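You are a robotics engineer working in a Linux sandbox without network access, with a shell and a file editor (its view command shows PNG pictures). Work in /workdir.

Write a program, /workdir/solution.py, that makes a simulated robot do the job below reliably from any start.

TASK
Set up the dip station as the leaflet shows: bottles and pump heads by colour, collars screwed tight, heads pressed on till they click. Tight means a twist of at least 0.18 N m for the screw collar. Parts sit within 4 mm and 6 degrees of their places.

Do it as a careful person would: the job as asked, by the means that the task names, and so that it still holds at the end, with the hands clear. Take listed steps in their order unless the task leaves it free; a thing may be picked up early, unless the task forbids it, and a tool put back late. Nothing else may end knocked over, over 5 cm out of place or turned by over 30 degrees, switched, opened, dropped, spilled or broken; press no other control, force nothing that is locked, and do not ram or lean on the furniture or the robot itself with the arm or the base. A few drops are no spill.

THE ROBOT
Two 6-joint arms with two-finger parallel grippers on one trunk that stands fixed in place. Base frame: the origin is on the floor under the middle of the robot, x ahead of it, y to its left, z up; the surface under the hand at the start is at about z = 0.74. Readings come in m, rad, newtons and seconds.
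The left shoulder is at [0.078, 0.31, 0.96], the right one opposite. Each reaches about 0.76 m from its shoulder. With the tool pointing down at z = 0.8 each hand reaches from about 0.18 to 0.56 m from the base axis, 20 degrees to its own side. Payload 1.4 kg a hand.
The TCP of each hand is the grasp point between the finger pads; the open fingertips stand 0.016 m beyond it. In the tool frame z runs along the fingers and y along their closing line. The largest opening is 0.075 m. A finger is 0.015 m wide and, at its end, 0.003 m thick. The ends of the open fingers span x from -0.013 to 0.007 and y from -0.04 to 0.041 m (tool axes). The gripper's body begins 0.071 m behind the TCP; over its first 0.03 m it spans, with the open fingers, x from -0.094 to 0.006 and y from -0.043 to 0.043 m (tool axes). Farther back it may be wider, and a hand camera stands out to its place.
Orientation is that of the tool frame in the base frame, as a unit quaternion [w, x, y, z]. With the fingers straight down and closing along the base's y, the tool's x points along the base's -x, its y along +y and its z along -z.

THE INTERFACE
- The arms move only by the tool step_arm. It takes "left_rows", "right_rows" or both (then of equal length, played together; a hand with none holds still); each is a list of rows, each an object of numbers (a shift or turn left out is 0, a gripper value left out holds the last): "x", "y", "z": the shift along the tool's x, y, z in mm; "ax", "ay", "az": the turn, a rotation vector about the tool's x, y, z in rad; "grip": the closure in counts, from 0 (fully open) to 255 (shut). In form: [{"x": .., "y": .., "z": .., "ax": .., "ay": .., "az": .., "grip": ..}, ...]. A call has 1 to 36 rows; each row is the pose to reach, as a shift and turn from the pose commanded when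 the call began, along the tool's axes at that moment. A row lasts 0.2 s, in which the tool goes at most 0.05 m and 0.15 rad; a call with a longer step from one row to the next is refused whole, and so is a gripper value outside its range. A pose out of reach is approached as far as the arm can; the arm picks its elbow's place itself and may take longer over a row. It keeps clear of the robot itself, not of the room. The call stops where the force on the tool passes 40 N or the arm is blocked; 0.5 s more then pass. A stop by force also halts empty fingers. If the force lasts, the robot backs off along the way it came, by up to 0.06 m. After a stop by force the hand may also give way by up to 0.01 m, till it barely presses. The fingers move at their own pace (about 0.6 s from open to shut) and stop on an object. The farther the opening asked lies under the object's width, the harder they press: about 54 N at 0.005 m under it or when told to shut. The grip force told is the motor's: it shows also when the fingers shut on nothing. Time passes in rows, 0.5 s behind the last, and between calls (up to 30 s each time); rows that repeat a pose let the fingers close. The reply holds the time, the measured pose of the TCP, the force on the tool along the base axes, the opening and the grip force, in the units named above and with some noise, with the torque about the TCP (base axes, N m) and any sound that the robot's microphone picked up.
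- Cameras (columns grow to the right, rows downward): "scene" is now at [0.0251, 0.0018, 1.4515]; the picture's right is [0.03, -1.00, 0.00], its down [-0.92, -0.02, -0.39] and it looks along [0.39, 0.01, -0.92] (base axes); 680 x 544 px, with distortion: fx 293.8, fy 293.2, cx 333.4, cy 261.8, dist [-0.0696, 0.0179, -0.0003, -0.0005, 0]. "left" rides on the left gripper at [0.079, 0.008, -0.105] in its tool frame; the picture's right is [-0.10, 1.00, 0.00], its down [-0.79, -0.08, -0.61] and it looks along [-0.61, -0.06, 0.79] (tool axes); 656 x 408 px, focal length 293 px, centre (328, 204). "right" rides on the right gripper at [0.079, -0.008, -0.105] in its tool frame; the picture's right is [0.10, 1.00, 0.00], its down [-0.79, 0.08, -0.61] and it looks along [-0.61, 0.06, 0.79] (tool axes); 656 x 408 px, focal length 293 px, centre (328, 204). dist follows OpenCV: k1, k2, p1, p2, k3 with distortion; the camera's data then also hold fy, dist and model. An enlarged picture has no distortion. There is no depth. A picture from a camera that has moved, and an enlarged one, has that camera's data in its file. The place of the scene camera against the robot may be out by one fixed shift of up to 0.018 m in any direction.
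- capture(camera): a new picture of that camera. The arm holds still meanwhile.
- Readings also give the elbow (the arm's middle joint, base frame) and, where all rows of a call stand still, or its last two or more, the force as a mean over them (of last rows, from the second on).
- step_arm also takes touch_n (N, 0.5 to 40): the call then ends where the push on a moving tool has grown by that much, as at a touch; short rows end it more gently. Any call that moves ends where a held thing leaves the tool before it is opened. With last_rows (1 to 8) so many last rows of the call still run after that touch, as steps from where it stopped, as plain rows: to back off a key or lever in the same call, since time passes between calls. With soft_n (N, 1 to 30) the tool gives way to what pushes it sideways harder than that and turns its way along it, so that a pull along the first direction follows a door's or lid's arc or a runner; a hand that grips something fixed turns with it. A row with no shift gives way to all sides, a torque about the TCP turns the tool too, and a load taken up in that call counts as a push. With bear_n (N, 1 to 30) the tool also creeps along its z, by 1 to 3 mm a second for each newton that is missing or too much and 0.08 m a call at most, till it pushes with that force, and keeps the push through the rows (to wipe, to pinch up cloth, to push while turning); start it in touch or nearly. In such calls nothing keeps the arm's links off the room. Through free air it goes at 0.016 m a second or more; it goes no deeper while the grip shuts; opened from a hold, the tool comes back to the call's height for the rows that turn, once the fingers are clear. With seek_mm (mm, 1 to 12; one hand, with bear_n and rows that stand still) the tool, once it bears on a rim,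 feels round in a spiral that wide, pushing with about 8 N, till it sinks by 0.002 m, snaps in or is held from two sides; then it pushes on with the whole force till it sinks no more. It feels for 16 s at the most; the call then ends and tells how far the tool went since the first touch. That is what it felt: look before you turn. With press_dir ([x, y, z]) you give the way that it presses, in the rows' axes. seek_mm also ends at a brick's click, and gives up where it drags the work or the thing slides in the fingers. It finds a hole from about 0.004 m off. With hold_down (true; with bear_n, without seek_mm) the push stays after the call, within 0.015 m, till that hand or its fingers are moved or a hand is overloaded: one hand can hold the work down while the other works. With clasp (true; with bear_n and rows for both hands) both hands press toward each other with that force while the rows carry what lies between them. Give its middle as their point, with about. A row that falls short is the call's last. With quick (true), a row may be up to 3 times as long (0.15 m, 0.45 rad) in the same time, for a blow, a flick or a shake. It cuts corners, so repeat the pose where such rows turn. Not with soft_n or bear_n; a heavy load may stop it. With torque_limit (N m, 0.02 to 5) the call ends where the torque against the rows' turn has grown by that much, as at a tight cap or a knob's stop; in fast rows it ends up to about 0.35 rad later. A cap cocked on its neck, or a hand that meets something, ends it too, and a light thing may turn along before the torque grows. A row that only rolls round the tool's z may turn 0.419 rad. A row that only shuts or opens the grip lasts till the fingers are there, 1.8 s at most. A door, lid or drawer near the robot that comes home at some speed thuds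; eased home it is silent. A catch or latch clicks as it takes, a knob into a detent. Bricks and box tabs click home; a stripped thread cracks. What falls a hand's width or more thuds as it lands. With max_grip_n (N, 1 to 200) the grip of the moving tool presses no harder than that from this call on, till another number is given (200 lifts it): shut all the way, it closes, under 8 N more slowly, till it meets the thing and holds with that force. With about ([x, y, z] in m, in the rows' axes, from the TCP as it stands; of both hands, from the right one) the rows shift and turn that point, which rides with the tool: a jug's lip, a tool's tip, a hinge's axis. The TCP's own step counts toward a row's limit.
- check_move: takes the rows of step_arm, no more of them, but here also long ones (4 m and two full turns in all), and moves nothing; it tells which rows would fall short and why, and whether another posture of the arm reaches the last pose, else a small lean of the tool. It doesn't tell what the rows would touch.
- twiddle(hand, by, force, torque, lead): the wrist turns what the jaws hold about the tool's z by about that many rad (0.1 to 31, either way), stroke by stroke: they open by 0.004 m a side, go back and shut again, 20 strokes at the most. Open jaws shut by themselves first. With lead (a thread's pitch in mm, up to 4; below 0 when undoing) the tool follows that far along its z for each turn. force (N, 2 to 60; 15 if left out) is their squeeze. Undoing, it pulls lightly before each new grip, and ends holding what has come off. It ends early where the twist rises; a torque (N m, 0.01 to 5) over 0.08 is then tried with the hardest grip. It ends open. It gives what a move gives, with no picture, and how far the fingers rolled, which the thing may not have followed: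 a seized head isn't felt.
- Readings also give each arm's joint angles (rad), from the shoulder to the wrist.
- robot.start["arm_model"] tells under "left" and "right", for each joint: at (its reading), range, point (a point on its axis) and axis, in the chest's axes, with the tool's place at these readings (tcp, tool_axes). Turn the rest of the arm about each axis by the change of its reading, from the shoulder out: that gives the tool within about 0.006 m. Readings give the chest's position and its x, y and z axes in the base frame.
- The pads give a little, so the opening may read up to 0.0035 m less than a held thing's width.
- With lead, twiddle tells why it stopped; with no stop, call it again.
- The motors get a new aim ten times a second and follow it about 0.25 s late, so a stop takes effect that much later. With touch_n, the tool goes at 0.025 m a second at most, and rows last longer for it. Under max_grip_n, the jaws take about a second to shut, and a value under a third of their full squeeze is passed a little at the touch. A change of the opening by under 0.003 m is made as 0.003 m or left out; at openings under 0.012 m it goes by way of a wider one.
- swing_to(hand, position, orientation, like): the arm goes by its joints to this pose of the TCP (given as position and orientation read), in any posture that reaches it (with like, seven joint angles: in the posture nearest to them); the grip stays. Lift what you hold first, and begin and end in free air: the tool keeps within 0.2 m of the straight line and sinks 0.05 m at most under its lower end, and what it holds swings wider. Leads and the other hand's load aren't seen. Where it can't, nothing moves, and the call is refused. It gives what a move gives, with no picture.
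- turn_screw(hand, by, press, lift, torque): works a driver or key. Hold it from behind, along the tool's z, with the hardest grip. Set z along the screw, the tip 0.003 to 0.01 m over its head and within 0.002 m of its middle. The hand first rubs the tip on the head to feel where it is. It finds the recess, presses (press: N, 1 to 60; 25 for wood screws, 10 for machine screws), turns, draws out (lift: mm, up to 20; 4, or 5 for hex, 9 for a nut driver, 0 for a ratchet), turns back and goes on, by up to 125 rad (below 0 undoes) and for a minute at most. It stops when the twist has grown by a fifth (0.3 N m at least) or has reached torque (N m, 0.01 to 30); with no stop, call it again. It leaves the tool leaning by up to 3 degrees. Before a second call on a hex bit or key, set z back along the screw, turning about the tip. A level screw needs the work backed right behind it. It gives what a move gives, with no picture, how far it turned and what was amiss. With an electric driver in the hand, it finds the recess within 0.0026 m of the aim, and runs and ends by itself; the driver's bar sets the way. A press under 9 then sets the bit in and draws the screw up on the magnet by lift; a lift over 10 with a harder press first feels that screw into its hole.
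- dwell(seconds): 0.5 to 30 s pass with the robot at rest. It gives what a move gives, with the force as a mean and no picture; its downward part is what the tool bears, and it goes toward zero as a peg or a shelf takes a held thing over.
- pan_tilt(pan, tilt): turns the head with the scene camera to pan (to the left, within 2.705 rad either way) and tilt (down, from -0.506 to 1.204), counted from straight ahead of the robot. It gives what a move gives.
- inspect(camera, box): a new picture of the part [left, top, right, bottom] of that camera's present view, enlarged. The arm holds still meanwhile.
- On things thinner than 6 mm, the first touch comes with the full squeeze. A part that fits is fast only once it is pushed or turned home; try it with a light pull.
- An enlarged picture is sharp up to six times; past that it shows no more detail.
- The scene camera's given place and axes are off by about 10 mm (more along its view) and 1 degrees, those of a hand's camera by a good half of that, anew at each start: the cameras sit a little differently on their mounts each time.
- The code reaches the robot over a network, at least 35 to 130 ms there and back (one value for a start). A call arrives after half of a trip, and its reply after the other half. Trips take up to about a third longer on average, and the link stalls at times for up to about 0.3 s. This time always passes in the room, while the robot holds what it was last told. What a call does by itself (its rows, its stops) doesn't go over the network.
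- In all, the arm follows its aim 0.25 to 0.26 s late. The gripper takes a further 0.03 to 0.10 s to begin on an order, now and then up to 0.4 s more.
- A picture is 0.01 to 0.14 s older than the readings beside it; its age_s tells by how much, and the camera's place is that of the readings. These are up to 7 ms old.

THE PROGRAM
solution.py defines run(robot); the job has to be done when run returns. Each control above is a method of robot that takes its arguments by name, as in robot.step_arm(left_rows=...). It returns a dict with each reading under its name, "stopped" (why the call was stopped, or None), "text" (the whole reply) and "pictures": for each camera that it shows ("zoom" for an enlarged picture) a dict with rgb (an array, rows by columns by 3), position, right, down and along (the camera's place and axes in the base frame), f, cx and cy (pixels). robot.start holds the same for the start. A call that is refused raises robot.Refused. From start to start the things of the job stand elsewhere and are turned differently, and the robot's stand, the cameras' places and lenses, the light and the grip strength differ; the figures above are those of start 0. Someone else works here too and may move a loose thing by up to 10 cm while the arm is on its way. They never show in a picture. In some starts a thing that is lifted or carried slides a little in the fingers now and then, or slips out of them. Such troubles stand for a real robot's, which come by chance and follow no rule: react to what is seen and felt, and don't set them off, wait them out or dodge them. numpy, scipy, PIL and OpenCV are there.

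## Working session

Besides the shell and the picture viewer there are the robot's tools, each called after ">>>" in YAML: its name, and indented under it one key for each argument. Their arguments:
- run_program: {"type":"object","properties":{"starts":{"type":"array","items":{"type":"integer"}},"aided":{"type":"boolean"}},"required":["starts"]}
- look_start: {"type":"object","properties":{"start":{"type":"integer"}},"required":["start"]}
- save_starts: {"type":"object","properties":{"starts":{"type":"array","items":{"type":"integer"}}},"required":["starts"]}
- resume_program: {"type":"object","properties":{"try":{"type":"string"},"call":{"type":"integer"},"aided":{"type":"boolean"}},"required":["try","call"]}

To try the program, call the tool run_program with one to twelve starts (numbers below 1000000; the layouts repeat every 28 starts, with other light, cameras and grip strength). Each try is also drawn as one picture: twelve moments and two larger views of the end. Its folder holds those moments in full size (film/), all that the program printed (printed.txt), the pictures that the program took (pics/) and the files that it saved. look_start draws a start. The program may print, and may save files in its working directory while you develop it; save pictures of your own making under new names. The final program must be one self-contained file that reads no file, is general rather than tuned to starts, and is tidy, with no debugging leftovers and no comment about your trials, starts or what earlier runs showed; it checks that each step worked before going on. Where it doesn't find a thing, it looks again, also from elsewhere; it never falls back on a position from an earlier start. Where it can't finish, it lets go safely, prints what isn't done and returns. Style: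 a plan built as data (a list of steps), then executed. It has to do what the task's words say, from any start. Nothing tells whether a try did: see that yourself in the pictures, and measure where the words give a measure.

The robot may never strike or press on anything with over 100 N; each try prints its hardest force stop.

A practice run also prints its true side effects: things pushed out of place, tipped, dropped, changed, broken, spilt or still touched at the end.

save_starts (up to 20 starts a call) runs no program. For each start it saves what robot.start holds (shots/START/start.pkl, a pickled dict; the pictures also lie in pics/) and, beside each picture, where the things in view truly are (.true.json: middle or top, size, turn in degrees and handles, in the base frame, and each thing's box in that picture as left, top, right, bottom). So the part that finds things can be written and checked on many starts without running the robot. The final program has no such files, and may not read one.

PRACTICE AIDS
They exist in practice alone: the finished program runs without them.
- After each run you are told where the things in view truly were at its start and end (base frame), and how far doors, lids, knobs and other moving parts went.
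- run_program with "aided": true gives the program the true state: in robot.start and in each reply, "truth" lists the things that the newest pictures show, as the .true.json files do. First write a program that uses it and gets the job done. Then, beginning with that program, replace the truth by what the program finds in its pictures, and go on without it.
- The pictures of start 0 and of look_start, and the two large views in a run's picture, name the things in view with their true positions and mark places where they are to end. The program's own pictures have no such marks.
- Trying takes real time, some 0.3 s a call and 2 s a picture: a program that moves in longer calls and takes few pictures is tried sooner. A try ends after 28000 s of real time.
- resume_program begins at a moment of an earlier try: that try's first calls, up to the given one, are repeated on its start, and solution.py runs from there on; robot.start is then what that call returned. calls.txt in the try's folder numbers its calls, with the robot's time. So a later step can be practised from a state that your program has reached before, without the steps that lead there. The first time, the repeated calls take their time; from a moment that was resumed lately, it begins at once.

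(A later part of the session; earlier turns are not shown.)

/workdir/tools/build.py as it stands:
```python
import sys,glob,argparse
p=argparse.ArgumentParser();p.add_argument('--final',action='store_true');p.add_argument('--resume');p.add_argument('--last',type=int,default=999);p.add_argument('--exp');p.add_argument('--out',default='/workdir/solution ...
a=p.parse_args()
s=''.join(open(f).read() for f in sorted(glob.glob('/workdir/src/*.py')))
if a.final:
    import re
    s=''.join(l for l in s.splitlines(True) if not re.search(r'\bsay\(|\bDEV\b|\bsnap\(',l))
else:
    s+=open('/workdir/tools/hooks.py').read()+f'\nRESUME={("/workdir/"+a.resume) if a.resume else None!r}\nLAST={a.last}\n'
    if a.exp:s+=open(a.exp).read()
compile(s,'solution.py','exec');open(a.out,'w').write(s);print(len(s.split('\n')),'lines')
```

```bash
cd /workdir && cat src/e_arm* tools/offline.py tools/hooks.py
```

```text
# ---------------------------------------------------------------- arms

JOINTS = [0, 1, 3, 4, 5, 6]
FRICTION = np.array([1.2, 5.5, 1.5, 11, 10, 7.5]) * 1e-3
BACKLASH = np.array([2.7, 1.6, 1, 1, 2.5, 1]) * 1e-3
COMPLIANCE = np.array([5, 5, 4, 85, 85, 85]) * 1e-3
RUN_UP = np.array([3, 11, 8, -17, 8, 8]) * 1e-3
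ELBOW_STEP = 0.07
FULL_OPENING = 75 * MM
LOST, SEEN, SURE = range(3)


class Trouble(Exception):
    """A step didn't work; it may be tried again."""


class Linkage:
    """An arm as the robot describes it: a turning base, three parallel joints, a wrist swing and a roll."""

    def __init__(self, model, chest):
        points = apply(chest, np.array(model['point'])[JOINTS])
        axes = unit(np.array(model['axis'])[JOINTS]) @ chest[:3, :3].T
        tool = chest @ pose(model['tcp'], Rotation.from_matrix(np.array(model['tool_axes']).T).as_matrix())
        wrist = points[4] + axes[4] * ((points[5] - points[4]) @ axes[4])
        self.base = np.r_[points[0, :2], points[1, 2]]
        self.lengths = norm(np.diff([self.base, *points[1:4], wrist], axis=0))
        self.wrist = apply(inverse(tool), wrist)
        start = self.angles(tool[None])[0]
        senses = np.sign(np.sum(axes * [difference(p, tool)[3:] for p in self.reach(start + 0.1 * np.eye(6))[0]], 1))
        self.limits = np.sort(start + senses * (np.array(model['range']).T - model['at'])[:, JOINTS], 0)

    def reach(self, angles):
        """Tool poses for rows of joint angles, and the places of shoulder, elbow, wrist pitch and wrist."""
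        slopes = np.c_[np.full(len(angles), np.pi / 2), np.cumsum(angles[:, 1:4], 1)]
        out = np.c_[np.cos(angles[:, 0]), np.sin(angles[:, 0]), np.zeros(len(angles))]
        links = np.sin(slopes)[..., None] * out[:, None] + np.cos(slopes)[..., None] * UP
        joints = self.base + np.cumsum(links * self.lengths[:, None], 1)
        poses = np.tile(np.eye(4), (len(angles), 1, 1))
        poses[:, :3, :3] = Rotation.from_euler('ZYX', np.c_[angles[:, 0], slopes[:, 3], angles[:, 4]]).as_matrix() @ \
            turn(angles[:, 5:] * UP)
        poses[:, :3, 3] = joints[:, 3] - poses[:, :3, :3] @ self.wrist
        return poses, joints

    def angles(self, poses):
        """Joint angles for tool poses; the elbow is straight for those out of reach."""
        inset, upper, lower, last = self.lengths
        wrist = poses[:, :3, 3] + poses[:, :3, :3] @ self.wrist - self.base
        heading = np.arctan2(wrist[:, 1], wrist[:, 0])
        axes = turn(-heading[:, None] * UP) @ poses[:, :3, :3]
        slope = np.arctan2(axes[:, 0, 2], axes[:, 2, 2]) % (2 * np.pi)
        out, up = norm(wrist[:, :2]) - inset - last * np.sin(slope), wrist[:, 2] - last * np.cos(slope)
        bend = np.arccos(np.clip((out ** 2 + up ** 2 - upper ** 2 - lower ** 2) / (2 * upper * lower), -1, 1))
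        shoulder = np.arctan2(out, up) - np.arctan2(lower * np.sin(bend), upper + lower * np.cos(bend))
        return np.c_[heading, shoulder, bend, slope - shoulder - bend, -np.arcsin(np.clip(axes[:, 1, 2], -1, 1)),
                     np.arctan2(axes[:, 1, 0], axes[:, 1, 1])]

    def room(self, angles):
        """How far each posture is from a joint's limit or a straight elbow, in rad."""
        limit = np.minimum(angles - self.limits[0], self.limits[1] - angles).min(1)
        return np.minimum(limit, np.minimum((angles[:, 2] - 0.2) / 2, 1.3 - np.abs(angles[:, 4])))

    def sag(self, angles, calibration):
        """What the joints truly stand beyond their readings: an offset, and a give under the arm's weight."""
        poses, joints = self.reach(angles)
        out = poses[:, None, :3, 3] - joints
        side = np.c_[-np.sin(angles[:, 0]), np.cos(angles[:, 0]), np.zeros(len(angles))]
        axes = np.stack([side, side, side, unit(np.cross(side, joints[:, 3] - joints[:, 2]))], 1)
        return calibration[:6] - np.pad(np.cross(axes, out)[..., 2] * calibration[6:10], ((0, 0), (1, 1)))

    def true_poses(self, angles, calibration):
        base, tool = self.misplacement(calibration)
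        return base @ self.reach(angles + self.sag(angles, calibration))[0] @ tool

    def read_angles(self, poses, calibration):
        """The joint readings at which the tool truly stands at these poses."""
        base, tool = self.misplacement(calibration)
        angles = self.angles(inverse(base) @ poses @ inverse(tool))
        readings = angles - self.sag(angles - calibration[:6], calibration)
        readings[angles[:, 2] == 0, 2] = 0
        return readings

    def misplacement(self, calibration):
        return nudged(pose(self.base), calibration[10:16]) @ pose(-self.base), nudged(np.eye(4), calibration[16:])

    def sensitivity(self, angles, calibration):
        """How the true pose changes with each number of the calibration."""
        here = self.true_poses(angles[None], calibration)[0]
        return np.array([difference(self.true_poses(angles[None], calibration + step)[0], here)
                         for step in np.eye(len(calibration)) * 1e-5]).T / 1e-5

    def calibration_spread(self):
        """Joint offsets, gives, and misplacements of base and tool; the base makes up for the offsets near the robot."""
        root = block_diag(np.diag([.7, 1, 1, 3.5, 2.5, 3]) * DEG, np.eye(4) * 0.025, spread((5, 5, 8), .5), spread(1, .25))
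        home = self.angles(pose(self.base + [.26, 0, .05], tool_axes(0, 0))[None])[0]
        root[10:13, :10] = -self.sensitivity(home, np.zeros(len(root)))[:3, :10] @ root[:10, :10]
        return root


class Belief:
    """The joint covariance of all that is estimated, in named blocks."""

    def __init__(self):
        self.blocks, self.covariance = {}, np.zeros((0, 0))

    def loosen(self, key, root, keep=1.):
        """Scales what is known about a block by keep, and adds doubt."""
        if key not in self.blocks:
            self.blocks[key] = slice(len(self.covariance), len(self.covariance) + len(root))
            self.covariance = np.pad(self.covariance, (0, len(root)))
        block = self.blocks[key]
        self.covariance[block] *= keep
        self.covariance[:, block] *= keep
        self.covariance[block, block] += root @ root.T

    def rows(self, parts):
        """A pose's change as a linear map of the whole state, from its map of each block."""
        out = np.zeros((6, len(self.covariance)))
        for key, part in parts.items():
            out[:, self.blocks[key]] = part
        return out


class Hand:
    """One arm: where its tool truly is, and how to move it there."""

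    SLACK, JOLT = spread(1, 0.2), spread(0.6, 0.1)

    def __init__(self, robot, side, belief, hands):
        self.robot, self.side, self.belief, self.hands = robot, side, belief, hands
        start = robot.start
        self.sign = 1 if side == 'left' else -1
        self.linkage = Linkage(start['arm_model'][side], pose(start['chest position'], np.array(start['chest axes']).T))
        self.frame = Frame(side, PALM)
        self.fingers = [Frame('finger', finger_solids(s, s == self.sign), parent=self.frame) for s in (1, -1)]
        lens = start['pictures'][side]
        self.lens = np.array(lens['rgb'].shape[1::-1]), lens['f'], np.array([lens['cx'], lens['cy']])
        self.told_mount = inverse(self.told_pose(start)) @ camera_pose(lens)
        self.camera = Frame('camera', local=self.told_mount, parent=self.frame)
        self.tint, self.held = np.zeros(3), None
        root = self.linkage.calibration_spread()
        self.calibration, self.slack, self.backlash, self.drift = np.zeros(len(root)), np.zeros(6), np.zeros(6), np.zeros(6)
        belief.loosen(self, root)
        belief.loosen(self.frame, self.SLACK)
        self.angles = self.readings = self.aim = self.linkage.angles(self.told_pose(start)[None])[0]
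        self.read(start)

    @property
    def pose(self):
        return self.frame.local

    def told_pose(self, reply):
        w, x, y, z = reply[self.side + '_orientation']
        return pose(reply[self.side + '_position'], Rotation.from_quat([x, y, z, w]).as_matrix())

    def locate(self, told, aims=()):
        """Takes in a reading of the tool's pose, reached by way of these joint aims."""
        readings, way, run = self.linkage.angles(told[None])[0], [self.readings], np.zeros(6)
        for aim in aims:
            way.append(np.clip(way[-1], aim + self.drift - FRICTION, aim + self.drift + FRICTION))
            run = np.where((way[-1] - way[-2]) * run < 0, 0, run) + way[-1] - way[-2]
        self.run = np.where(np.abs(run) > 0.008, run, run + readings - way[-1])
        way = [self.readings, *np.where(np.abs(way - way[-1]) < 0.008, readings, way)[1:], readings]
        for step in np.diff(way, axis=0):
            self.backlash = np.clip(self.backlash - step, -BACKLASH, BACKLASH)
        moved = np.abs(way - self.readings).max()
        keep = np.exp(-moved / 0.25)
        self.belief.loosen(self.frame, self.SLACK * np.sqrt(1 - keep ** 2) + self.JOLT * min(moved / 0.006, 1) * keep, keep)
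        self.readings, self.angles, self.slack = readings, readings + self.backlash, self.slack * keep
        self.frame.local = nudged(self.linkage.true_poses(self.angles[None], self.calibration)[0], self.slack)

    def read(self, reply, aims=()):
        self.locate(self.told_pose(reply), aims)
        self.opening = reply[self.side + '_opening']
        self.force = np.array(reply.get(self.side + '_mean force', reply[self.side + '_force']), float)
        self.torque = np.array(reply[self.side + '_torque'], float)
        for finger, side in zip(self.fingers, (1, -1)):
            finger.local = pose([0, side * self.opening / 2, 0])

    def dependence(self):
        return {self: self.linkage.sensitivity(self.angles, self.calibration), self.frame: np.eye(6)}

    def correct(self, change):
        """Takes in a change of what is believed; what the calibration doesn't explain of it counts as slack."""
        self.frame.local = nudged(self.pose, self.belief.rows(self.dependence()) @ change)
        self.calibration = self.calibration + change[self.belief.blocks[self]]
        self.slack = difference(self.pose, self.linkage.true_poses(self.angles[None], self.calibration)[0])

    def call(self, name, aims=(), **arguments):
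        try:
            reply = getattr(self.robot, name)(**arguments)
        except self.robot.Refused as refusal:
            raise Trouble(f'the robot refused a call: {refusal}') from None
        for hand in self.hands:
            if hand.side + '_orientation' in reply:
                hand.read(reply, aims if hand is self and not reply['stopped'] else ())
        return reply

    def picture(self, zoom=None):
        """A new picture; round a point to zoom on, it is enlarged till a pixel there is under half a millimetre."""
        if zoom is None:
            data = self.call('capture', camera=self.side)['pictures'][self.side]
        else:
            (size, focal, centre), point = self.lens, apply(inverse(self.camera.world), zoom)
            half = size / 2 * np.clip(0.45 * MM * focal / point[2], 0.2, 1)
            middle = np.clip(point[:2] / point[2] * focal + centre, half, size - half)
            data = self.call('inspect', camera=self.side, box=[int(v) for v in (*middle - half, *middle + half)])['pictures']['zoom']
        self.locate(camera_pose(data) @ inverse(self.told_mount))
        fingers = [Frame('finger', f.solids, f.local, self.frame) for f in self.fingers]
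        return Picture(data, self.camera, [self.frame] + fingers, self.tint)

    def postures(self, poses):
        return self.linkage.read_angles(np.asarray(poses), self.calibration)

    def give(self, force):
        """How far the aim of each soft joint has to lie beyond it for the tool to push with a force and keep its pose."""
        here, *moved = self.linkage.reach(np.vstack([self.angles, self.angles + 1e-4 * np.eye(6)]))[0][:, :3, 3]
        return force @ (np.array(moved) - here).T / 1e-4 * COMPLIANCE

    def follow(self, path, opening=None, rest=1, run_up=False, pushes=(0, 0, 0), **options):
        """Plays true tool poses, leading each joint by its friction and backlash. What load there is stays, and pushes add
        to it. With a run-up, every joint slides into the last pose, and always from the same side."""
        band, postures = FRICTION + BACKLASH, list(self.postures([nudged(p, -self.slack) for p in path]))
        postures[-1:-1] = [postures[-1] - share * RUN_UP for share in (1, 1, 0.5)] * run_up
        self.aim, self.drift, aims, last = self.aim + self.drift, np.zeros(6), [], self.angles
        lead = np.clip((self.aim - self.angles) / band, -1, 1)
        for angles in postures:
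            lead, last = np.clip(lead + (angles - last) / 0.003, -1, 1), angles
            aims.append(angles + lead * band)
        aims = list(aims + self.give(np.array(pushes)))
        return self.play(aims + aims[-1:] * rest, opening, **options)

    def reckon(self, sliding):
        """Finds how far the aims that the joints follow have drifted from those kept here, by load and by the scatter of the
        robot's command. A joint that slides trails its aim by its friction; it also tells of those that stick."""
        low, high = (self.readings - self.aim + FRICTION * np.where(side * sliding < -0.0025, -side, side) for side in (-1, 1))
        miss = np.clip(self.drift, low, high) - self.drift
        tool = self.linkage.reach(self.readings[None])[0][0]
        scatter = self.linkage.angles(np.array([shifted(tool, shift) for shift in np.eye(3) * 0.7 * MM])) - self.readings
        covariance, telling = scatter.T @ scatter + np.diag(0.3 * FRICTION) ** 2, miss != 0
        change = covariance[:, telling] @ np.linalg.solve(covariance[telling][:, telling], miss[telling])
        self.drift = np.clip(self.drift + change, low, high)

    def play(self, aims, opening=None, **options):
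        """Plays joint aims as rows until a call is stopped. Rows are split where they are too long, or where they would
        jerk the elbow, which sets the soft arm swinging."""
        ends, before = np.array([self.aim, *aims]), self.opening
        poses = self.linkage.reach(ends)[0]
        lengths = [norm(difference(a, b).reshape(2, 3) / [[0.045], [0.135]]).max() for a, b in zip(poses, poses[1:])]
        counts = np.maximum(lengths, np.abs(np.diff(ends[:, 2])) / ELBOW_STEP).astype(int) + 1
        aims = [aim for a, b, count in zip(ends, aims, counts) for aim in np.linspace(a, b, count + 1)[1:]]
        for first in range(0, len(aims), 36):
            start, *poses = self.linkage.reach(np.array([self.aim, *aims[first:first + 36]]))[0]
            steps = [difference(inverse(start) @ p, np.eye(4)) * [1e3, 1e3, 1e3, 1, 1, 1] for p in poses]
            rows = [dict(zip(('x', 'y', 'z', 'ax', 'ay', 'az'), map(float, step))) for step in steps]
            if opening is not None:
                rows[0]['grip'] = int(np.clip(255 * (1 - opening / FULL_OPENING), 0, 255))
            if 'bear_n' in options:
                options['press_dir'] = [float(v) for v in -start[2, :3]]
            reply = self.call('step_arm', aims[first:first + 36], **{self.side + '_rows': rows}, **options)
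            self.aim, stopped = aims[first + len(rows) - 1], reply['stopped'] or ''
            if "row's line" in stopped:
                way = np.vstack([np.linspace(a, b, 8) for a, b in zip(aims, aims[1:] + aims[-1:])])
                self.aim = way[norm(self.linkage.reach(way)[0][:, :3, 3] - reply[self.side + '_position']).argmin()]
            elif stopped or 'bear_n' in options:
                self.aim, self.drift = self.readings, np.zeros(6)
            self.reckon(self.run * (not stopped))
            if stopped:
                break
        if self.held and self.opening < 1.8 * MM:
            thing, self.held = self.held, None
            thing.hand_to(None)
            thing.trust = LOST
            raise Trouble(f'the {thing.name} slipped out of the fingers')
        if self.held and self.opening < before - 8 * MM:
            raise Trouble(f'the {self.held.name} slid in the fingers')
        return reply

    def still(self, rows=1, opening=None, **options):
        return self.play([self.aim] * rows, opening, **options)

    def open_to(self, opening):
        if abs(opening - self.opening) > 3 * MM:
            self.still(2, min(opening, FULL_OPENING))

    def press(self, force):
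        """Adds to the downward push."""
        return self.play([self.aim + share * self.give(-force * UP) for share in (0.5, 1, 1, 1)])

    def move(self, goal, step=0.02, **options):
        reply = self.follow(between(self.pose, goal, step), **options)
        if any(word in (reply['stopped'] or '') for word in ('passed its limit', 'blocked')):
            raise Trouble(f'the {self.side} hand ran into something')
        return reply

    def settle(self, goal, tolerance, tries):
        """Brings the tool, or the foot of what it holds, onto a goal close by."""
        point = self.held.local if self.held else np.eye(4)
        for _ in range(tries):
            if norm(difference(goal @ point, self.pose @ point) * [1, 1, .35, .04, .04, .06]) < tolerance:
                break
            self.move(goal, run_up=True)


def camera_pose(data):
    return pose(data['position'], Rotation.from_matrix(np.array([data['right'], data['down'], data['along']]).T).as_matrix())


def between(a, b, step, long_way=False):
    """Poses on the straight way from a to b, b included; the turn about the upright is made apart from the rest."""
    spin = yaw_of(b[:3, :3] @ a[:3, :3].T)
    lean = turn_vector(turn(-UP * spin) @ b[:3, :3] @ a[:3, :3].T)
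    spin -= long_way * np.sign(spin) * 2 * np.pi
    count = int(max(norm(b[:3, 3] - a[:3, 3]), 0.3 * (abs(spin) + norm(lean))) / step) + 1
    shares = np.arange(1, count + 1)[:, None] / count
    poses = np.tile(np.eye(4), (count, 1, 1))
    poses[:, :3, 3] = a[:3, 3] + shares * (b[:3, 3] - a[:3, 3])
    poses[:, :3, :3] = turn(shares * spin * UP) @ turn(shares * lean) @ a[:3, :3]
    return poses
import subprocess,sys
subprocess.run(['python','/workdir/tools/build.py','--out','/tmp/sol_off.py'],stdout=subprocess.DEVNULL)
exec(compile(open('/tmp/sol_off.py').read(),'/tmp/sol_off.py','exec'))
import json,glob
def load(path):
    job,step=_U(open(path,'rb')).load();DEV['job']=job;DEV['done']=step if isinstance(step,list) else []
    for t in job.scene.things:
        t.kind=KINDS[t.name.split()[-1]]
        if not hasattr(t,'trust'):t.trust=SURE;t.haunts=[]
    refresh(job)
    for h in job.hands:h.drift=getattr(h,'drift',np.zeros(6))
    return job
def pics_of(run):
    """call number -> (side, data)"""
    log=pickle.load(open(run+'/log.pkl','rb'));log=[l for l in log if l['name'] in('capture','inspect')]
    files=[f for f in sorted(glob.glob(run+'/pics/*.json'),key=lambda f:int(f.split('/')[-1].split('_')[0])) if '/000_' not in f and 'true' not in f]
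    files=files[-len(log):]
    return {l['call']:(l,f) for l,f in zip(log,files)}
def picture_of(job,entry):
    l,f=entry;d=json.load(open(f));d['rgb']=cv2.imread(f[:-4]+'png')[...,::-1]
    hand=job.hands[l['side']=='right']
    hand.locate(camera_pose(d)@inverse(hand.told_mount));hand.opening=l['opening']
    for finger,side in zip(hand.fingers,(1,-1)):finger.local=pose([0,side*hand.opening/2,0])
    return hand,Picture(d,hand.camera,[hand.frame]+[Frame('finger',f.solids,f.local,hand.frame) for f in hand.fingers],hand.tint)


# ================================================================ development hooks
import pickle, time, sys, traceback, os
np.set_printoptions(precision=1, suppress=True, linewidth=200)
U = np.r_[[MM] * 3, [DEG] * 3]
DEV = dict(calls=0, clock=0, truth=[], log=[], job=None, quiet=False)
_G = globals()
class _P(pickle.Pickler):
    def persistent_id(s, o):
        if o is DEV.get('robot'): return 'robot'
        if isinstance(o, type) and _G.get(o.__name__) is o and o.__module__ == Job.__module__: return o.__name__
class _U(pickle.Unpickler):
    def persistent_load(s, n): return DEV.get('robot') if n == 'robot' else _G[n]
def say(*a):
    if 'robot' in DEV:
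        with open('log.txt', 'a') as f: print(f"[{DEV['calls']} {DEV['clock']:.0f}s]", *a, file=f)
    else: print(*a)
def checkpoint(job, step):
    with open(f"ck_{DEV['calls']:04d}.pkl", 'wb') as f: _P(f).dump((job, step))
_call = Hand.call
def _logged(self, name, aims=(), **a):
    DEV['calls'] += 1
    r = _call(self, name, aims, **a)
    DEV['clock'] = r.get('clock', DEV['clock']); DEV['reply'] = r
    if r.get('truth'): DEV['truth'] = r['truth']
    extra = [l for l in r['text'].split('\n') if not l.startswith(('left', 'right', 'chest', 'clock', 'head', 'truth')) and name != 'capture']
    extra = [e[:200] for e in extra if e != r['stopped'] and 'stopped' not in e and 'times; it has' not in e and 'stops so far' not in e]
    if r.get('stopped') or extra: say('   robot:', self.side, (r['stopped'] or '').replace('the force on the tool changed by as much as was asked', 'TOUCH').split('; the commanded pose now')[0][:230], extra or '')
    DEV['log'].append(dict(call=DEV['calls'], name=name, side=self.side, args={k: v for k, v in a.items() if 'rows' not in k}, pose=self.pose, angles=self.angles, aim=self.aim,
                           force=self.force, torque=self.torque, opening=self.opening, clock=DEV['clock']))
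    return r
Hand.call = _logged
_play = Hand.play
def _play2(self, *a, **k):
    r = _play(self, *a, **k); DEV['log'][-1]['aim'] = self.aim; return r
Hand.play = _play2
Solid.telltale = False
def draw(pic, frames, wanted=None, s=2, g=.8):
    im = cv2.resize((255 * (pic.raw / 255.) ** g).astype(np.uint8), None, fx=s, fy=s, interpolation=cv2.INTER_CUBIC)
    e = outline(pic, frames, wanted or frames, spacing=5)
    if e:
        o, w = edge_candidates(pic, e, 3); ok = np.max((w > .15) * (np.abs(o) < 1.3), 1)
        for p, k in zip(e['pixels'], ok):
            cv2.circle(im, tuple(((p + .5) * s * 16 - 8).astype(int)), 16, (0, 255, 255) if k else (255, 0, 255), -1, cv2.LINE_AA, 4)
    return np.ascontiguousarray(im[::-1, ::-1, ::-1])
def snap(pic, tag=''):
    sc = DEV['job'].scene
    cv2.imwrite(f"ov_{DEV['calls']:04d}_{pic.frame.parent.name[0]}{tag}.jpg", draw(pic, [sc.table] + sc.known() + [p for h in sc.hands for p in (h.frame, *h.fingers) if h.frame is not pic.frame.parent and pic.frame.parent.name not in 'ab'], sc.known()))
def rel(thing):
    sc = DEV['job'].scene
    return difference(inverse(sc.station.world) @ thing.world, np.eye(4)) / U
def truth_of(thing):
    key = thing.name.split()[-1]; sc = DEV['job'].scene; best = None
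    mid = apply(inverse(sc.station.world) @ thing.world, (thing.skin.min(0) + thing.skin.max(0)) / 2) + [.608, 0, .74]
    for t in DEV['truth']:
        if t['name'].split()[-1] == key and (thing.colour or '') in t['name']:
            d = mid - t['centre']
            if best is None or norm(d) < norm(best[0]): best = d, t
    if not best: return ''
    return f"err {best[0] / MM} yaw {wrap(rel(thing)[5] - best[1]['yaw'] - 90, thing.kind.period):.1f} tilt {best[1].get('tilt')}"
def dev_collar(job, hand, collar):
    job.other(hand).picture(); y = rel(collar)[1] * MM
    return [(t['yaw'], t['tilt']) for t in DEV['truth'] if abs(t['centre'][1] - y) < .02 and abs(t['centre'][0] - .608) < .02]
_find = Scene.find
def _find2(self, picture, thing, *a, **k):
    t = time.process_time(); r = _find(self, picture, thing, *a, **k)
    if r: say('  found', thing.name, '%.2f %d w%.2f m%.2f g%.2f s%.2f' % DEV['accepted'][2:8], rel(thing), truth_of(thing), f'{time.process_time() - t:.1f}s')
    return r
Scene.find = _find2
_fit = Scene.sight
def _fit2(self, *a):
    f = _fit(self, *a); DEV['fit'] = f; DEV.setdefault('fits', []).append(f); return f
Scene.sight = _fit2
_look = Scene.look
def _look2(self, hand, focus=None, zoom=None):
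    before = hand.pose; DEV['fits'] = []; t = time.process_time()
    r = _look(self, hand, focus, zoom)
    for f in DEV['fits'][:1]: say('  look', hand.side, 'zoom' if zoom is not None else '', '%.2f %d' % f[2:4], difference(hand.pose, before) / U, [m.name for m in f.missing] or '', f'{time.process_time() - t:.1f}s')
    if not focus: snap(r[0])
    return r
Scene.look = _look2
_accept = Scene.accept
def _accept2(self, s): DEV['accepted'] = s; _accept(self, s)
Scene.accept = _accept2
_confirm = Scene.confirm
def _confirm2(self, pictures, thing, *a, **k):
    before = thing.world; DEV['fits'] = []; r = _confirm(self, pictures, thing, *a, **k); A, B, *C = DEV['fits']; B = ([c for c in C if c is DEV['accepted']] + [B])[0]
    say('  confirm', thing.name, r, '%.2f %d w%.2f m%.2f' % A[2:6], 'WIDE %.2f %d w%.2f m%.2f' % B[2:6] if DEV['accepted'] is B else '', 'moved', difference(thing.world, before) / U, truth_of(thing))
    for p in pictures: snap(p)
    return r
Scene.confirm = _confirm2
_attempt = Job.attempt
class _Stop(BaseException): pass
def _attempt2(self, step):
    texts = [s.text for stage in self.plan() for s in stage]; k = texts.index(step.text)
    if step.text in DEV['done']: return True
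    say('STEP', k, step.text); checkpoint(self, list(DEV['done']))
    if k >= LAST and k < len(texts) - 1: raise _Stop
    def action(*a):
        try: step.action(*a)
        except Trouble as e: say('TROUBLE', e); raise
        except ValueError: say(traceback.format_exc()); raise
    ok = _attempt(self, Step(step.text, action, step.arguments))
    if ok: DEV['done'].append(step.text)
    return ok
Job.attempt = _attempt2
def run(robot):
    DEV['robot'] = robot; DEV['reply'] = robot.start; DEV['truth'] = robot.start.get('truth', []); DEV['done'] = []
    if RESUME:
        job, DEV['done'] = _U(open(RESUME, 'rb')).load(); DEV['calls'] = int(RESUME[-8:-4])
        for h in job.hands: h.drift = getattr(h, 'drift', np.zeros(6))
        for h in job.hands: h.read(robot.start)
        refresh(job)
    else: job = Job(robot)
    DEV['job'] = job
    try:
        if 'prepare' in _G: prepare(job)
        if 'experiment' in _G and RESUME: experiment(job)
        else:
            try:
                left = job.execute(job.plan()); checkpoint(job, DEV['done'])
                say('LEFT', [s.text for s in left]); print('left:', len(left))
            except _Stop: pass
            if 'experiment' in _G: experiment(job)
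    except Exception as e: say(traceback.format_exc()); print('EXC', repr(e)); checkpoint(job, DEV['done'])
    say('END')
    pickle.dump(DEV['log'], open('log.pkl', 'wb')); pickle.dump(DEV.get('pieces'), open('pieces.pkl', 'wb'))
def refresh(job):
    sc = job.scene; job.planner.failed = getattr(job.planner, 'failed', [])
    for t in sc.collars: t.solids = COLLAR
    for c, t in sc.heads.items(): t.solids = head_solids(c)
    if sc.pan.seated: sc.pan.solids = OPEN_PAN
    for t in sc.things: k = t.name.split()[-1]; t.kind = KINDS[k]; t.pinches = PINCHES.get(k); t.vain_searches = 0
    sc.surveyed = job.order is not None; sc.table.solids[0] = box((200, 1000 * FAR), (-500, 500), (-20, 0), 'table', mute=True)
```

```bash
cd /workdir && cat src/f_scene*; ls runs/058_start92 runs/058_start92/pics | head -100; sed -n '/^\[76 /,/^\[99 /p' runs/058_start92/log.txt | cut -c1-220
```

```text
# ---------------------------------------------------------------- the scene

TABLE, FAR = 0.74, 0.7
SHAPE_ERROR = spread(0.15, 0.1)

Sighting = namedtuple('Sighting', 'change certainty share count weakest match ground shown present missing')


class Thing(Frame):
    """A part: trust tells how well its place is known, haunts where it may sit other than on the table."""

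    def __init__(self, kind, solids, colour=None):
        super().__init__(f'{colour} {kind}' if colour else kind, solids)
        self.kind, self.colour, self.trust, self.seated, self.haunts = KINDS[kind], colour, LOST, False, []
        self.skin, self.pinches, self.vain_searches = skin(solids, 9 * MM), PINCHES.get(kind), 0

    @property
    def points(self):
        return apply(self.world, self.skin)

    @property
    def loose(self):
        """Whether it lies about, free to be moved. A tall thing off the table is in a pocket or a hole."""
        return len(self.kind.headings) > 0 and not self.seated and not self.parent and \
            (self.kind.height < 50 * MM or self.points[:, 2].min() < TABLE + 3 * MM)

    def doubt(self, shift, rise, tilt, spin):
        """A spread in mm and degrees; a round thing's turn about its own axis can't be seen, and is left alone."""
        root, axis = spread((shift, shift, rise), (tilt, tilt, spin)), self.world[:3, 2]
        if self.kind.period < 30:
            root[3:] -= np.outer(axis, axis) @ root[3:]
        root[:3] += np.cross(root[3:].T, axis * [1, 1, 0] * -self.skin[:, 2].max() / 2).T
        return root

    def on_table(self, shift, spin):
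        return self.doubt(shift, 0.1, 0.03, spin) if tilt_of(self.world) < DEG else self.doubt(shift, 0.7, 1.5, spin)

    def in_grip(self, shift, swing):
        """A spread in tool axes: between the pads a thing may slide, swing about their line and, if round, spin."""
        lever = self.local[:3, 3] - self.kind.point
        spin = self.local[:3, 2] * (self.kind.period == 360) * 3 * swing * DEG
        root = np.c_[spread((shift, .3, shift), (.4, swing, .4)), np.r_[0, 0, 0, spin]]
        root[:3] += np.cross(root[3:].T, lever).T
        return root

    def resting(self, side):
        """Its pose on a level top at the origin, with this side down."""
        axes = Rotation.align_vectors([-UP], [unit(np.array(side, float))])[0].as_matrix()
        corners = np.vstack([solid.points for solid in self.solids]) @ axes.T
        return pose(np.r_[-axes[:2, 2] * self.skin[:, 2].max() / 2, -corners[:, 2].min()], axes)

    def toppled(self, place):
        """Where it comes to rest on the table when it is let go in this pose."""
        spins = [upright((0, 0, 0), yaw * DEG) for yaw in range(0, 360, self.kind.period)]
        rests = [rest @ spin for rest in map(self.resting, [-UP, *self.kind.sides]) for spin in spins]
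        rest = max(rests, key=lambda rest: round(rest[2, :3] @ place[2, :3], 6))
        rest = upright((0, 0, TABLE), yaw_of(place[:3, :3] @ rest[:3, :3].T)) @ rest
        return shifted(rest, (apply(place, self.skin) - apply(rest, self.skin)).mean(0) * [1, 1, 0])

    def rests(self, fallen=False):
        """The ways it may stand on the table, or lie if it may have fallen, as finely turned as its length asks."""
        if not len(self.kind.headings):
            return [upright((0, 0, 0), yaw * DEG) for yaw in range(-20, 21, 5)]
        rests = []
        for side in [-UP, *self.kind.sides * fallen]:
            rest, period = self.resting(side), self.kind.period if abs(side[2]) == 1 else 360
            step = max(10 * MM / norm(apply(rest, self.skin)[:, :2]).max() / DEG, 5)
            rests += [upright((0, 0, 0), yaw * DEG) @ rest for yaw in np.linspace(0, period, int(period / step) + 1, endpoint=False)]
        return rests

    def sits(self, seat):
        """Whether it is believed to be home in a seat."""
        miss = difference(self.world @ pose(UP * self.kind.height), seat @ pose(UP * self.kind.height))
        askew = abs(wrap(yaw_of(inverse(seat) @ self.world), self.kind.period * DEG)) * (self.kind.period > 30)
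        return norm(miss[:2]) < 3.5 * MM and abs(miss[2]) < 2.5 * MM and max(tilt_of(self.world), askew) < 4 * DEG


class Scene:
    """What is known of the things and the arms, and how pictures add to it."""

    def __init__(self, robot):
        self.belief, self.hands = Belief(), []
        self.hands += [Hand(robot, side, self.belief, self.hands) for side in ('left', 'right')]
        self.table = Frame('table', [box((200, 1000 * FAR), (-500, 500), (-20, 0), 'table', mute=True),
                                     box((-500, 1500), (-1000, 1000), (-200, -.1), 'any', mute=True)], pose(UP * TABLE))
        self.station, self.rack = Thing('station', station_solids(['any'] * 3)), Thing('rack', RACK)
        self.pan = Thing('pan', PAN)
        self.bottles = {colour: Thing('bottle', bottle_solids(colour), colour) for colour in COLOURS}
        self.heads = {colour: Thing('head', head_solids(colour), colour) for colour in COLOURS}
        self.pumps, self.collars = [Thing('pump', PUMP) for _ in range(3)], [Thing('collar', COLLAR) for _ in range(3)]
        self.things = [self.station, self.rack, *self.bottles.values(), self.pan, *self.collars, *self.heads.values(),
                       *self.pumps]
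        self.label_votes, self.surveyed = np.zeros((3, 3)), False

    def known(self, *but):
        return [thing for thing in self.things if thing.trust and thing not in but]

    def place(self, thing, place, doubt):
        """Sets what is believed of a thing's place anew."""
        thing.parent, thing.local, thing.trust = None, place, max(thing.trust, SEEN)
        self.belief.loosen(thing, doubt, keep=0)

    def pick_up(self, hand, thing, grasp):
        """Takes a thing as held in a grasp: the pads have centred it, and squared it to their faces."""
        thing.hand_to(hand.frame)
        hand.held, thing.seated = thing, False
        middle = thing.local @ grasp @ pose(thing.kind.point)
        middle = nudged(middle, np.r_[0, -middle[1, 3], 0, np.cross(middle[:3, 1], [0, 1, 0])])
        thing.local = middle @ inverse(grasp @ pose(thing.kind.point))
        self.belief.loosen(thing, thing.in_grip(2, 1), keep=0)
        self.belief.loosen(hand.frame, 2 * hand.SLACK)

    def calibrate_camera(self, hand):
        """Finds how the camera sits on the gripper, and its tint, from the fingers at three openings."""
        pictures = []
        for opening in (25 * MM, 50 * MM, FULL_OPENING):
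            hand.still(3, opening)
            pictures.append(hand.picture())
        seen = pictures[-1]
        inner = cv2.erode(seen.covered(seen.gripper[1:]), np.ones((41, 41))) > 0
        hand.tint[:] = (np.median(shade(seen.rgb[inner]), 0) - UP * FINGER_BRIGHTNESS) * [1, 1, .5]
        fingers = [finger for picture in pictures for finger in picture.gripper[1:]]
        fit = Fit(pictures, [], fingers, [hand.camera], spread(7, .45))
        if fit.support()[0] < 0.4:
            fit.undo()
            raise Trouble(f"the {hand.side} camera doesn't show its fingers as expected")

    def sight(self, pictures, wanted, chief=None):
        """What the pictures tell, by the wanted things' edges, of all that is believed. Changes nothing."""
        cameras = [picture.frame.parent for picture in pictures]
        hands = [hand for hand in self.hands if hand.frame in cameras or hand.held in wanted]
        rows = np.vstack([self.belief.rows(hand.dependence()) for hand in hands] + [
            self.belief.rows({thing: np.kron(np.eye(2), thing.parent.world[:3, :3] if thing.parent else np.eye(3))})
            for thing in wanted[::-1]])
        shared = rows @ self.belief.covariance
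        root = np.linalg.cholesky(shared @ rows.T + np.kron(np.eye(len(rows) // 6), SHAPE_ERROR ** 2))
        frames = [self.table] + self.known() + [part for hand in self.hands if [hand.frame] != cameras
                                                for part in (hand.frame, *hand.fingers)]
        fit = Fit(pictures, frames, wanted, [hand.frame for hand in hands] + wanted[::-1], root)
        colours = max(paint_match(picture, frames, wanted[0]) for picture in pictures)
        fit.undo()
        gain = np.linalg.solve(root, shared).T
        shares = {thing: fit.support(thing)[0] for thing in wanted if list(fit.owner).count(thing) > 15}
        return Sighting(gain @ fit.state, gain @ (np.eye(len(root)) - fit.covariance) @ gain.T, *fit.support(chief),
                        fit.weakest(), *colours, [t for t in shares if shares[t] > 0.55], [t for t in shares if shares[t] < 0.35])

    def accept(self, sighting):
        self.belief.covariance -= sighting.certainty
        for thing in self.known():
            thing.local = nudged(thing.local, sighting.change[self.belief.blocks[thing]])
        for hand in self.hands:
            hand.correct(sighting.change)

    def look(self, hand, focus=None, zoom=None):
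        """Takes a picture, enlarged round a point if one is given, and sharpens by it all but the focus."""
        pictures = [hand.picture(zoom)]
        landmarks = [thing for thing in self.known(focus) if any(p.shows(apply(thing.world, thing.skin)) for p in pictures)]
        if landmarks:
            sighting = self.sight(pictures, landmarks)
            if sighting.share > 0.45 and sighting.count > 50:
                self.accept(sighting)
                for thing in sighting.present:
                    thing.trust = SURE
                for thing in sighting.missing:
                    if (thing.loose or thing is self.rack and not self.surveyed) and zoom is None:
                        self.find_again(pictures[0], thing)
        return pictures

    def confirm(self, pictures, thing, wider, *beside):
        """True if a thing shows about where it is believed to be, or within a wider spread; its place is then sharpened.
        What is held is also looked for lower down, as it may have slid."""
        believed, covariance = thing.local, self.belief.covariance.copy()
        trials = [(0.12, believed, covariance, self.sight(pictures, [thing, *beside], thing))]
        self.belief.covariance = covariance.copy()
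        self.belief.loosen(thing, wider)
        above = thing.points[:, 2].max() - apply(thing.parent.world, thing.kind.point)[2] if thing.parent else 0
        for slide in np.arange(0, np.clip(above, 0.001, 0.04), 0.008):
            if slide and max(trial[3].share * trial[3].match for trial in trials) > 0.5:
                break
            thing.local = shifted(believed, -slide * (thing.parent.world[2, :3] if thing.parent else UP))
            trials.append((0, thing.local, self.belief.covariance, self.sight(pictures, [thing, *beside], thing)))
        _, thing.local, self.belief.covariance, sighting = max(trials, key=lambda t: t[0] + t[3].share + t[3].weakest + t[3].match)
        good = sighting.share > 0.45 and sighting.count >= 12 and sighting.match > 0.6
        if good:
            self.accept(sighting)
            thing.trust = SURE
        else:
            thing.local, self.belief.covariance = believed, covariance
        return good

    def find_again(self, picture, thing):
        """Searches round the place of a thing that doesn't show there. Not found, it keeps that place with less trust."""
        before, trust = thing.world, thing.trust
        if tilt_of(before) > 5 * DEG or not self.find(picture, thing, before[:2, 3], (0.12, 0.12)):
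            thing.local = before
            self.place(thing, before, thing.on_table(1.5, 1.5))
            thing.trust = trust - 1

    def find(self, picture, thing, centre=(0.47, 0), span=(0.24, 0.54)):
        """Searches a picture for a thing that stands on the table. Far out, the leaflet could pass for a colourless one."""
        thing.trust, before, trials = LOST, thing.local, []
        for place in scan(picture, thing.solids, thing.rests(), self.known(), np.r_[centre, TABLE], span):
            thing.local = place
            doubt = thing.on_table(9, 8)
            self.place(thing, place, doubt)
            sighting = self.sight([picture], [thing])
            there = apply(nudged(place, sighting.change[self.belief.blocks[thing]]), thing.skin)
            share, ground, shown = (0.7, 0.8, 0.8) if thing is self.pan else (0.55, 0.5, 0.55)
            good = sighting.share > share and sighting.weakest > 0.35 and sighting.count >= 15 and sighting.match > 0.7 and \
                sighting.ground > ground and sighting.shown > shown and gaps(self.known(thing), there).min() > -3 * MM and \
                (thing.colour is not None or there[:, 0].max() < FAR)
            trials.append((good * sighting.share * sighting.match * np.sqrt(sighting.shown), place, doubt, sighting))
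        merit, place, doubt, sighting = max(trials, key=lambda trial: trial[0], default=(0,) * 4)
        if merit:
            self.place(thing, place, doubt)
            self.accept(sighting)
        else:
            thing.local, thing.trust = before, LOST
        return bool(merit)

    def trace(self, hand, zoom=None):
        picture, = self.look(hand, zoom=zoom)
        return Trace(picture, [self.table] + self.known())

    def spots(self, traces, thing):
        """Where, on the table or on other things, the traces agree best on a lost thing's paint."""
        cell, spots = 6 * MM, []
        grid = np.moveaxis(np.mgrid[0.2:FAR + 0.03:cell, -0.55:0.55:cell, TABLE + cell / 2:TABLE + 0.19:cell], 0, -1)
        gap = gaps([self.table] + self.known(), grid.reshape(-1, 3), 0.03).reshape(grid.shape[:3])
        votes = sum(trace.evidence(grid, thing.solids[0].paint) for trace in traces)
        votes = gaussian_filter(np.maximum(votes, -1) * (gap > 0) * (gap < 0.03), 1)
        votes[(grid[..., 0] > FAR - 0.02) & (thing is self.pan)] = 0
        votes[grid[..., 2] > TABLE + 0.06] *= 0.5
        while votes.max() > 0.3 and len(spots) < 8:
            spots.append(grid.reshape(-1, 3)[votes.argmax()])
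            votes[norm(grid - spots[-1]) < 0.05] = 0
        return spots

    def in_pan(self, thing):
        """The poses in which a thing may lie in the pan, or jam aslant between its walls."""
        rests = thing.rests(True)
        rests += [pose(axes=turn([0, roll * DEG, 0])) @ rest for rest in rests if abs(rest[2, 2]) > 0.99 for roll in (-40, -25, 25, 40)]
        corners = [apply(rest, thing.skin) for rest in rests]
        places = [shifted(rest, [-points[:, 0].mean(), y * MM, 4 * MM - points[:, 2].min()])
                  for rest, points in zip(rests, corners) for y in range(-90, 91, 15)]
        return [self.pan.world @ place for place in places if np.all(np.abs(apply(place, thing.skin))[:, :2] < (26 * MM, 115 * MM))]

    def identify(self, traces, thing, places):
        """Fits a thing to close pictures from each of these poses on, and takes the best if it is good."""
        pictures, frames, before, trials = [trace.picture for trace in traces], [self.table] + self.known(), thing.local, []
        points, normals, paints = surface(thing.solids)
        for place in places:
            thing.local = place
            root = block_diag(*[spread(.5, .08)] * len(pictures), thing.doubt(4, 3, 7, 7) + SHAPE_ERROR)
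            fit = Fit(pictures, frames + [thing], [thing], [picture.frame for picture in pictures] + [thing], root)
            (share, count), there = fit.support(), apply(thing.world, points)
            if share > 0.5 and count > 50 and fit.weakest() > 0.3 and gaps(frames, there).min() < 5 * MM and \
                    max(paint_match(picture, frames, thing)[0] for picture in pictures) > 0.7:
                colour = np.mean([trace.evidence(there, paints, normals @ thing.world[:3, :3].T) for trace in traces])
                if count * (share + colour - 0.5) > 43:
                    trials.append((count * (1.4 - 0.4 / share) * (2 + colour), thing.local))
                    DEV.setdefault('trials', {})[trials[-1][0]] = share, count, colour
            fit.undo()
        thing.local = before
        if trials:
            place = max(trials, key=lambda trial: trial[0])[1]
            lies = norm(apply(thing.toppled(place), points) - apply(place, points)).max() < 4.5 * MM
            thing.local, thing.trust = thing.toppled(place) if lies else place, SURE
            self.place(thing, thing.local, thing.on_table(2, 2) if lies else thing.doubt(2, 1.5, 2, 2))
            say('IDENTIFIED', thing.name, len(trials), 'of', len(places), '%.2f %d c%.2f' % DEV['trials'][max(t[0] for t in trials)], lies, 'tilt %.0f' % (tilt_of(thing.world) / DEG), rel(thing)[:3], truth_of(thing))
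            for k, p in enumerate(pictures): p.frame.parent = Frame('ab'[k]); snap(p)
        return bool(trials)

    def recognise(self, traces, thing, spots):
        """Looks for a thing in close pictures: where it was or may have dropped in, at spots of its paint, and in the pan."""
        shows = lambda point: all(trace.picture.shows(point[None], 20) for trace in traces)
        places = [place for place in (thing.world, *thing.haunts) if shows(apply(place, UP * thing.kind.height))]
        for spot in [spot for spot in spots if shows(spot)][:2]:
            places += guess_poses(traces, thing.solids, thing.rests(True), [self.table] + self.known(), spot)
        return self.identify(traces, thing, places) or self.pan.seated and not thing.colour and \
            self.identify(traces, thing, [place for place in self.in_pan(thing) if shows(place[:3, 3])])

    def take_stock(self, hand):
        """Takes a picture and searches it for all that hasn't been found yet. The pumps are expected in the rack."""
        picture, = self.look(hand)
        for thing in self.things:
            if not thing.trust and (thing is self.station or self.station.trust) and thing not in self.pumps:
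                self.find(picture, thing)
        self.read_labels(picture)
        for pump, slot in zip(self.pumps, self.slots() if self.rack.trust else ()):
            if not pump.trust:
                self.place(pump, slot, spread((2, 2, .5), (.5, .5, 0)))

    def slots(self):
        return [self.rack.world @ pose(np.array([0, y, RACK_TOP - FLANGE]) * MM) for y in RACK_Y]

    def read_labels(self, picture):
        """Adds up how well each pocket's label suits each colour."""
        if not self.station.trust:
            return
        eye, frames = picture.frame.position, [self.station] + self.known(self.station) + picture.gripper
        for votes, y in zip(self.label_votes, POCKET_Y):
            points = apply(self.station.world, np.array([(-30.7, y + dy, z) for dy in range(-22, 23, 4) for z in (28, 40)]) * MM)
            pixels, depth = picture.project(points)
            shows = (cast(frames, eye, unit(points - eye))[0] > norm(points - eye) - 2 * MM) & picture.inside(pixels) & (depth > 0)
            shades = shade(sample(picture.rgb, pixels)) - picture.tint
            votes += [likeness(shades, PAINTS.index(colour)) @ shows for colour in COLOURS]

    def labels(self):
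        """The colours of the pockets from left to right, or None while they aren't clear."""
        order = max(permutations(range(3)), key=lambda order: self.label_votes[range(3), order].sum())
        votes = self.label_votes[range(3), order]
        return [COLOURS[k] for k in order] if np.all(votes > 5 + 0.6 * self.label_votes.sum(1)) else None
runs/058_start92:
calls.txt
ck_0000.pkl
ck_0006.pkl
ck_0012.pkl
ck_0032.pkl
ck_0050.pkl
ck_0097.pkl
ck_0099.pkl
ck_0101.pkl
ck_0103.pkl
ck_0105.pkl
ck_0107.pkl
film
film.png
log.pkl
log.txt
ov_0014_r.jpg
ov_0016_l.jpg
ov_0018_l.jpg
ov_0020_l.jpg
ov_0022_l.jpg
ov_0024_l.jpg
ov_0026_r.jpg
ov_0028_r.jpg
ov_0030_r.jpg
ov_0032_r.jpg
ov_0034_r.jpg
ov_0036_l.jpg
ov_0040_l.jpg
ov_0044_l.jpg
ov_0052_l.jpg
ov_0054_r.jpg
ov_0055_r.jpg
ov_0057_r.jpg
ov_0058_a.jpg
ov_0058_b.jpg
ov_0058_r.jpg
ov_0060_r.jpg
ov_0062_l.jpg
ov_0067_l.jpg
ov_0073_l.jpg
ov_0075_l.jpg
ov_0075_r.jpg
ov_0079_l.jpg
ov_0079_r.jpg
ov_0085_l.jpg
ov_0085_r.jpg
ov_0087_l.jpg
ov_0089_r.jpg
ov_0090_r.jpg
ov_0092_r.jpg
ov_0093_a.jpg
ov_0093_b.jpg
ov_0093_r.jpg
ov_0095_r.jpg
pics
pieces.pkl
printed.txt
solution.py

runs/058_start92/pics:
000_left.json
000_left.png
000_right.json
000_right.png
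000_scene.json
000_scene.png
002_left.json
002_left.png
004_left.json
004_left.png
006_left.json
006_left.png
009_right.json
009_right.png
011_right.json
011_right.png
013_right.json
013_right.png
016_right.json
016_right.png
018_left.json
018_left.png
021_left.json
021_left.png
024_left.json
024_left.png
026_left.json
026_left.png
029_left.json
029_left.png
032_right.json
032_right.png
034_right.json
034_right.png
037_right.json
037_right.png
039_right.json
039_right.png
[76 171s] RELEASE green head [423.9 -66.7 740.1] tilt 1 lean 30
[78 173s]   look left  0.93 1489 [-1.   0.5 -0.6  0.1 -0.  -0. ]  0.3s
[79 173s]   look right zoom 0.82 725 [-0.2 -0.5  0.8 -0.  -0.   0.1]  0.3s
[79 173s]   confirm green head True 0.80 133 w0.75 m0.94  moved [ 0.1 -0.1 -0.1 -0.  -0.  -0.1] err [-1.  -0.5 -0.5] yaw -0.4 tilt 1
[80 177s]    robot: left stopped in row 9 (left hand): TOUCH 
[80 177s]   lowered [ 0.  -0.1  0.7 -0.2 -0.1 -0. ] [-1.1  0.6  2.5]
[84 181s]   look left  0.89 1203 [-0.9  0.8 -0.6  0.1 -0.  -0.1]  0.3s
[85 181s]   look right zoom 0.88 657 [-0.3 -0.5  0.1  0.  -0.1  0.1]  0.2s
[85 181s]   confirm green head True 0.95 194 w0.94 m0.97  moved [-0.2  0.7 -0.1  0.  -0.  -0. ] err [-1.  -0.7 -0.4] yaw 0.2 tilt 0
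[85 181s] TRACK green head [422.2 -62.4 765. ]
[87 189s]   look left  0.79 737 [ 0.1 -0.1  0.2 -0.2  0.  -0.1]  0.2s
[89 194s]   look right  0.75 1207 [ 0.9  0.2 -0.2 -0.2  0.  -0. ]  0.3s
[90 194s]   look right zoom 0.89 584 [-0.3 -0.1  0.  -0.1  0.  -0.1]  0.1s
[92 198s]   look right  0.79 936 [ 0.  -0.7 -0.2  0.1 -0.1  0. ]  0.3s
[93 198s]   look right zoom 0.88 708 [-0.  -0.   0.4 -0.1 -0.   0.2]  0.2s
[93 198s] IDENTIFIED green head 14 of 62 0.94 248 c0.70 True tilt 0 [-184.6  -53.4    0.2] err [-1.  -0.7 -0.3] yaw 0.4 tilt 0
[93 198s] RESCUE pan left w 50 tool z [-0.16, -0.46, -0.87] slant 0.18 [ 0.  42.  24.5]
[95 214s]   look right  0.77 913 [-0.7 -0.3  0.3  0.2 -0.  -0. ]  0.3s
[95 214s] TROUBLE no clear way for the left hand
[97 216s] STEP 3 put the drip pan into its recess
[97 216s] RESCUE pan left w 50 tool z [-0.16, -0.46, -0.87] slant 0.18 [ 0.  42.  24.5]
[97 216s] TROUBLE no clear way for the left hand
[99 219s] STEP 3 put the drip pan into its recess
```

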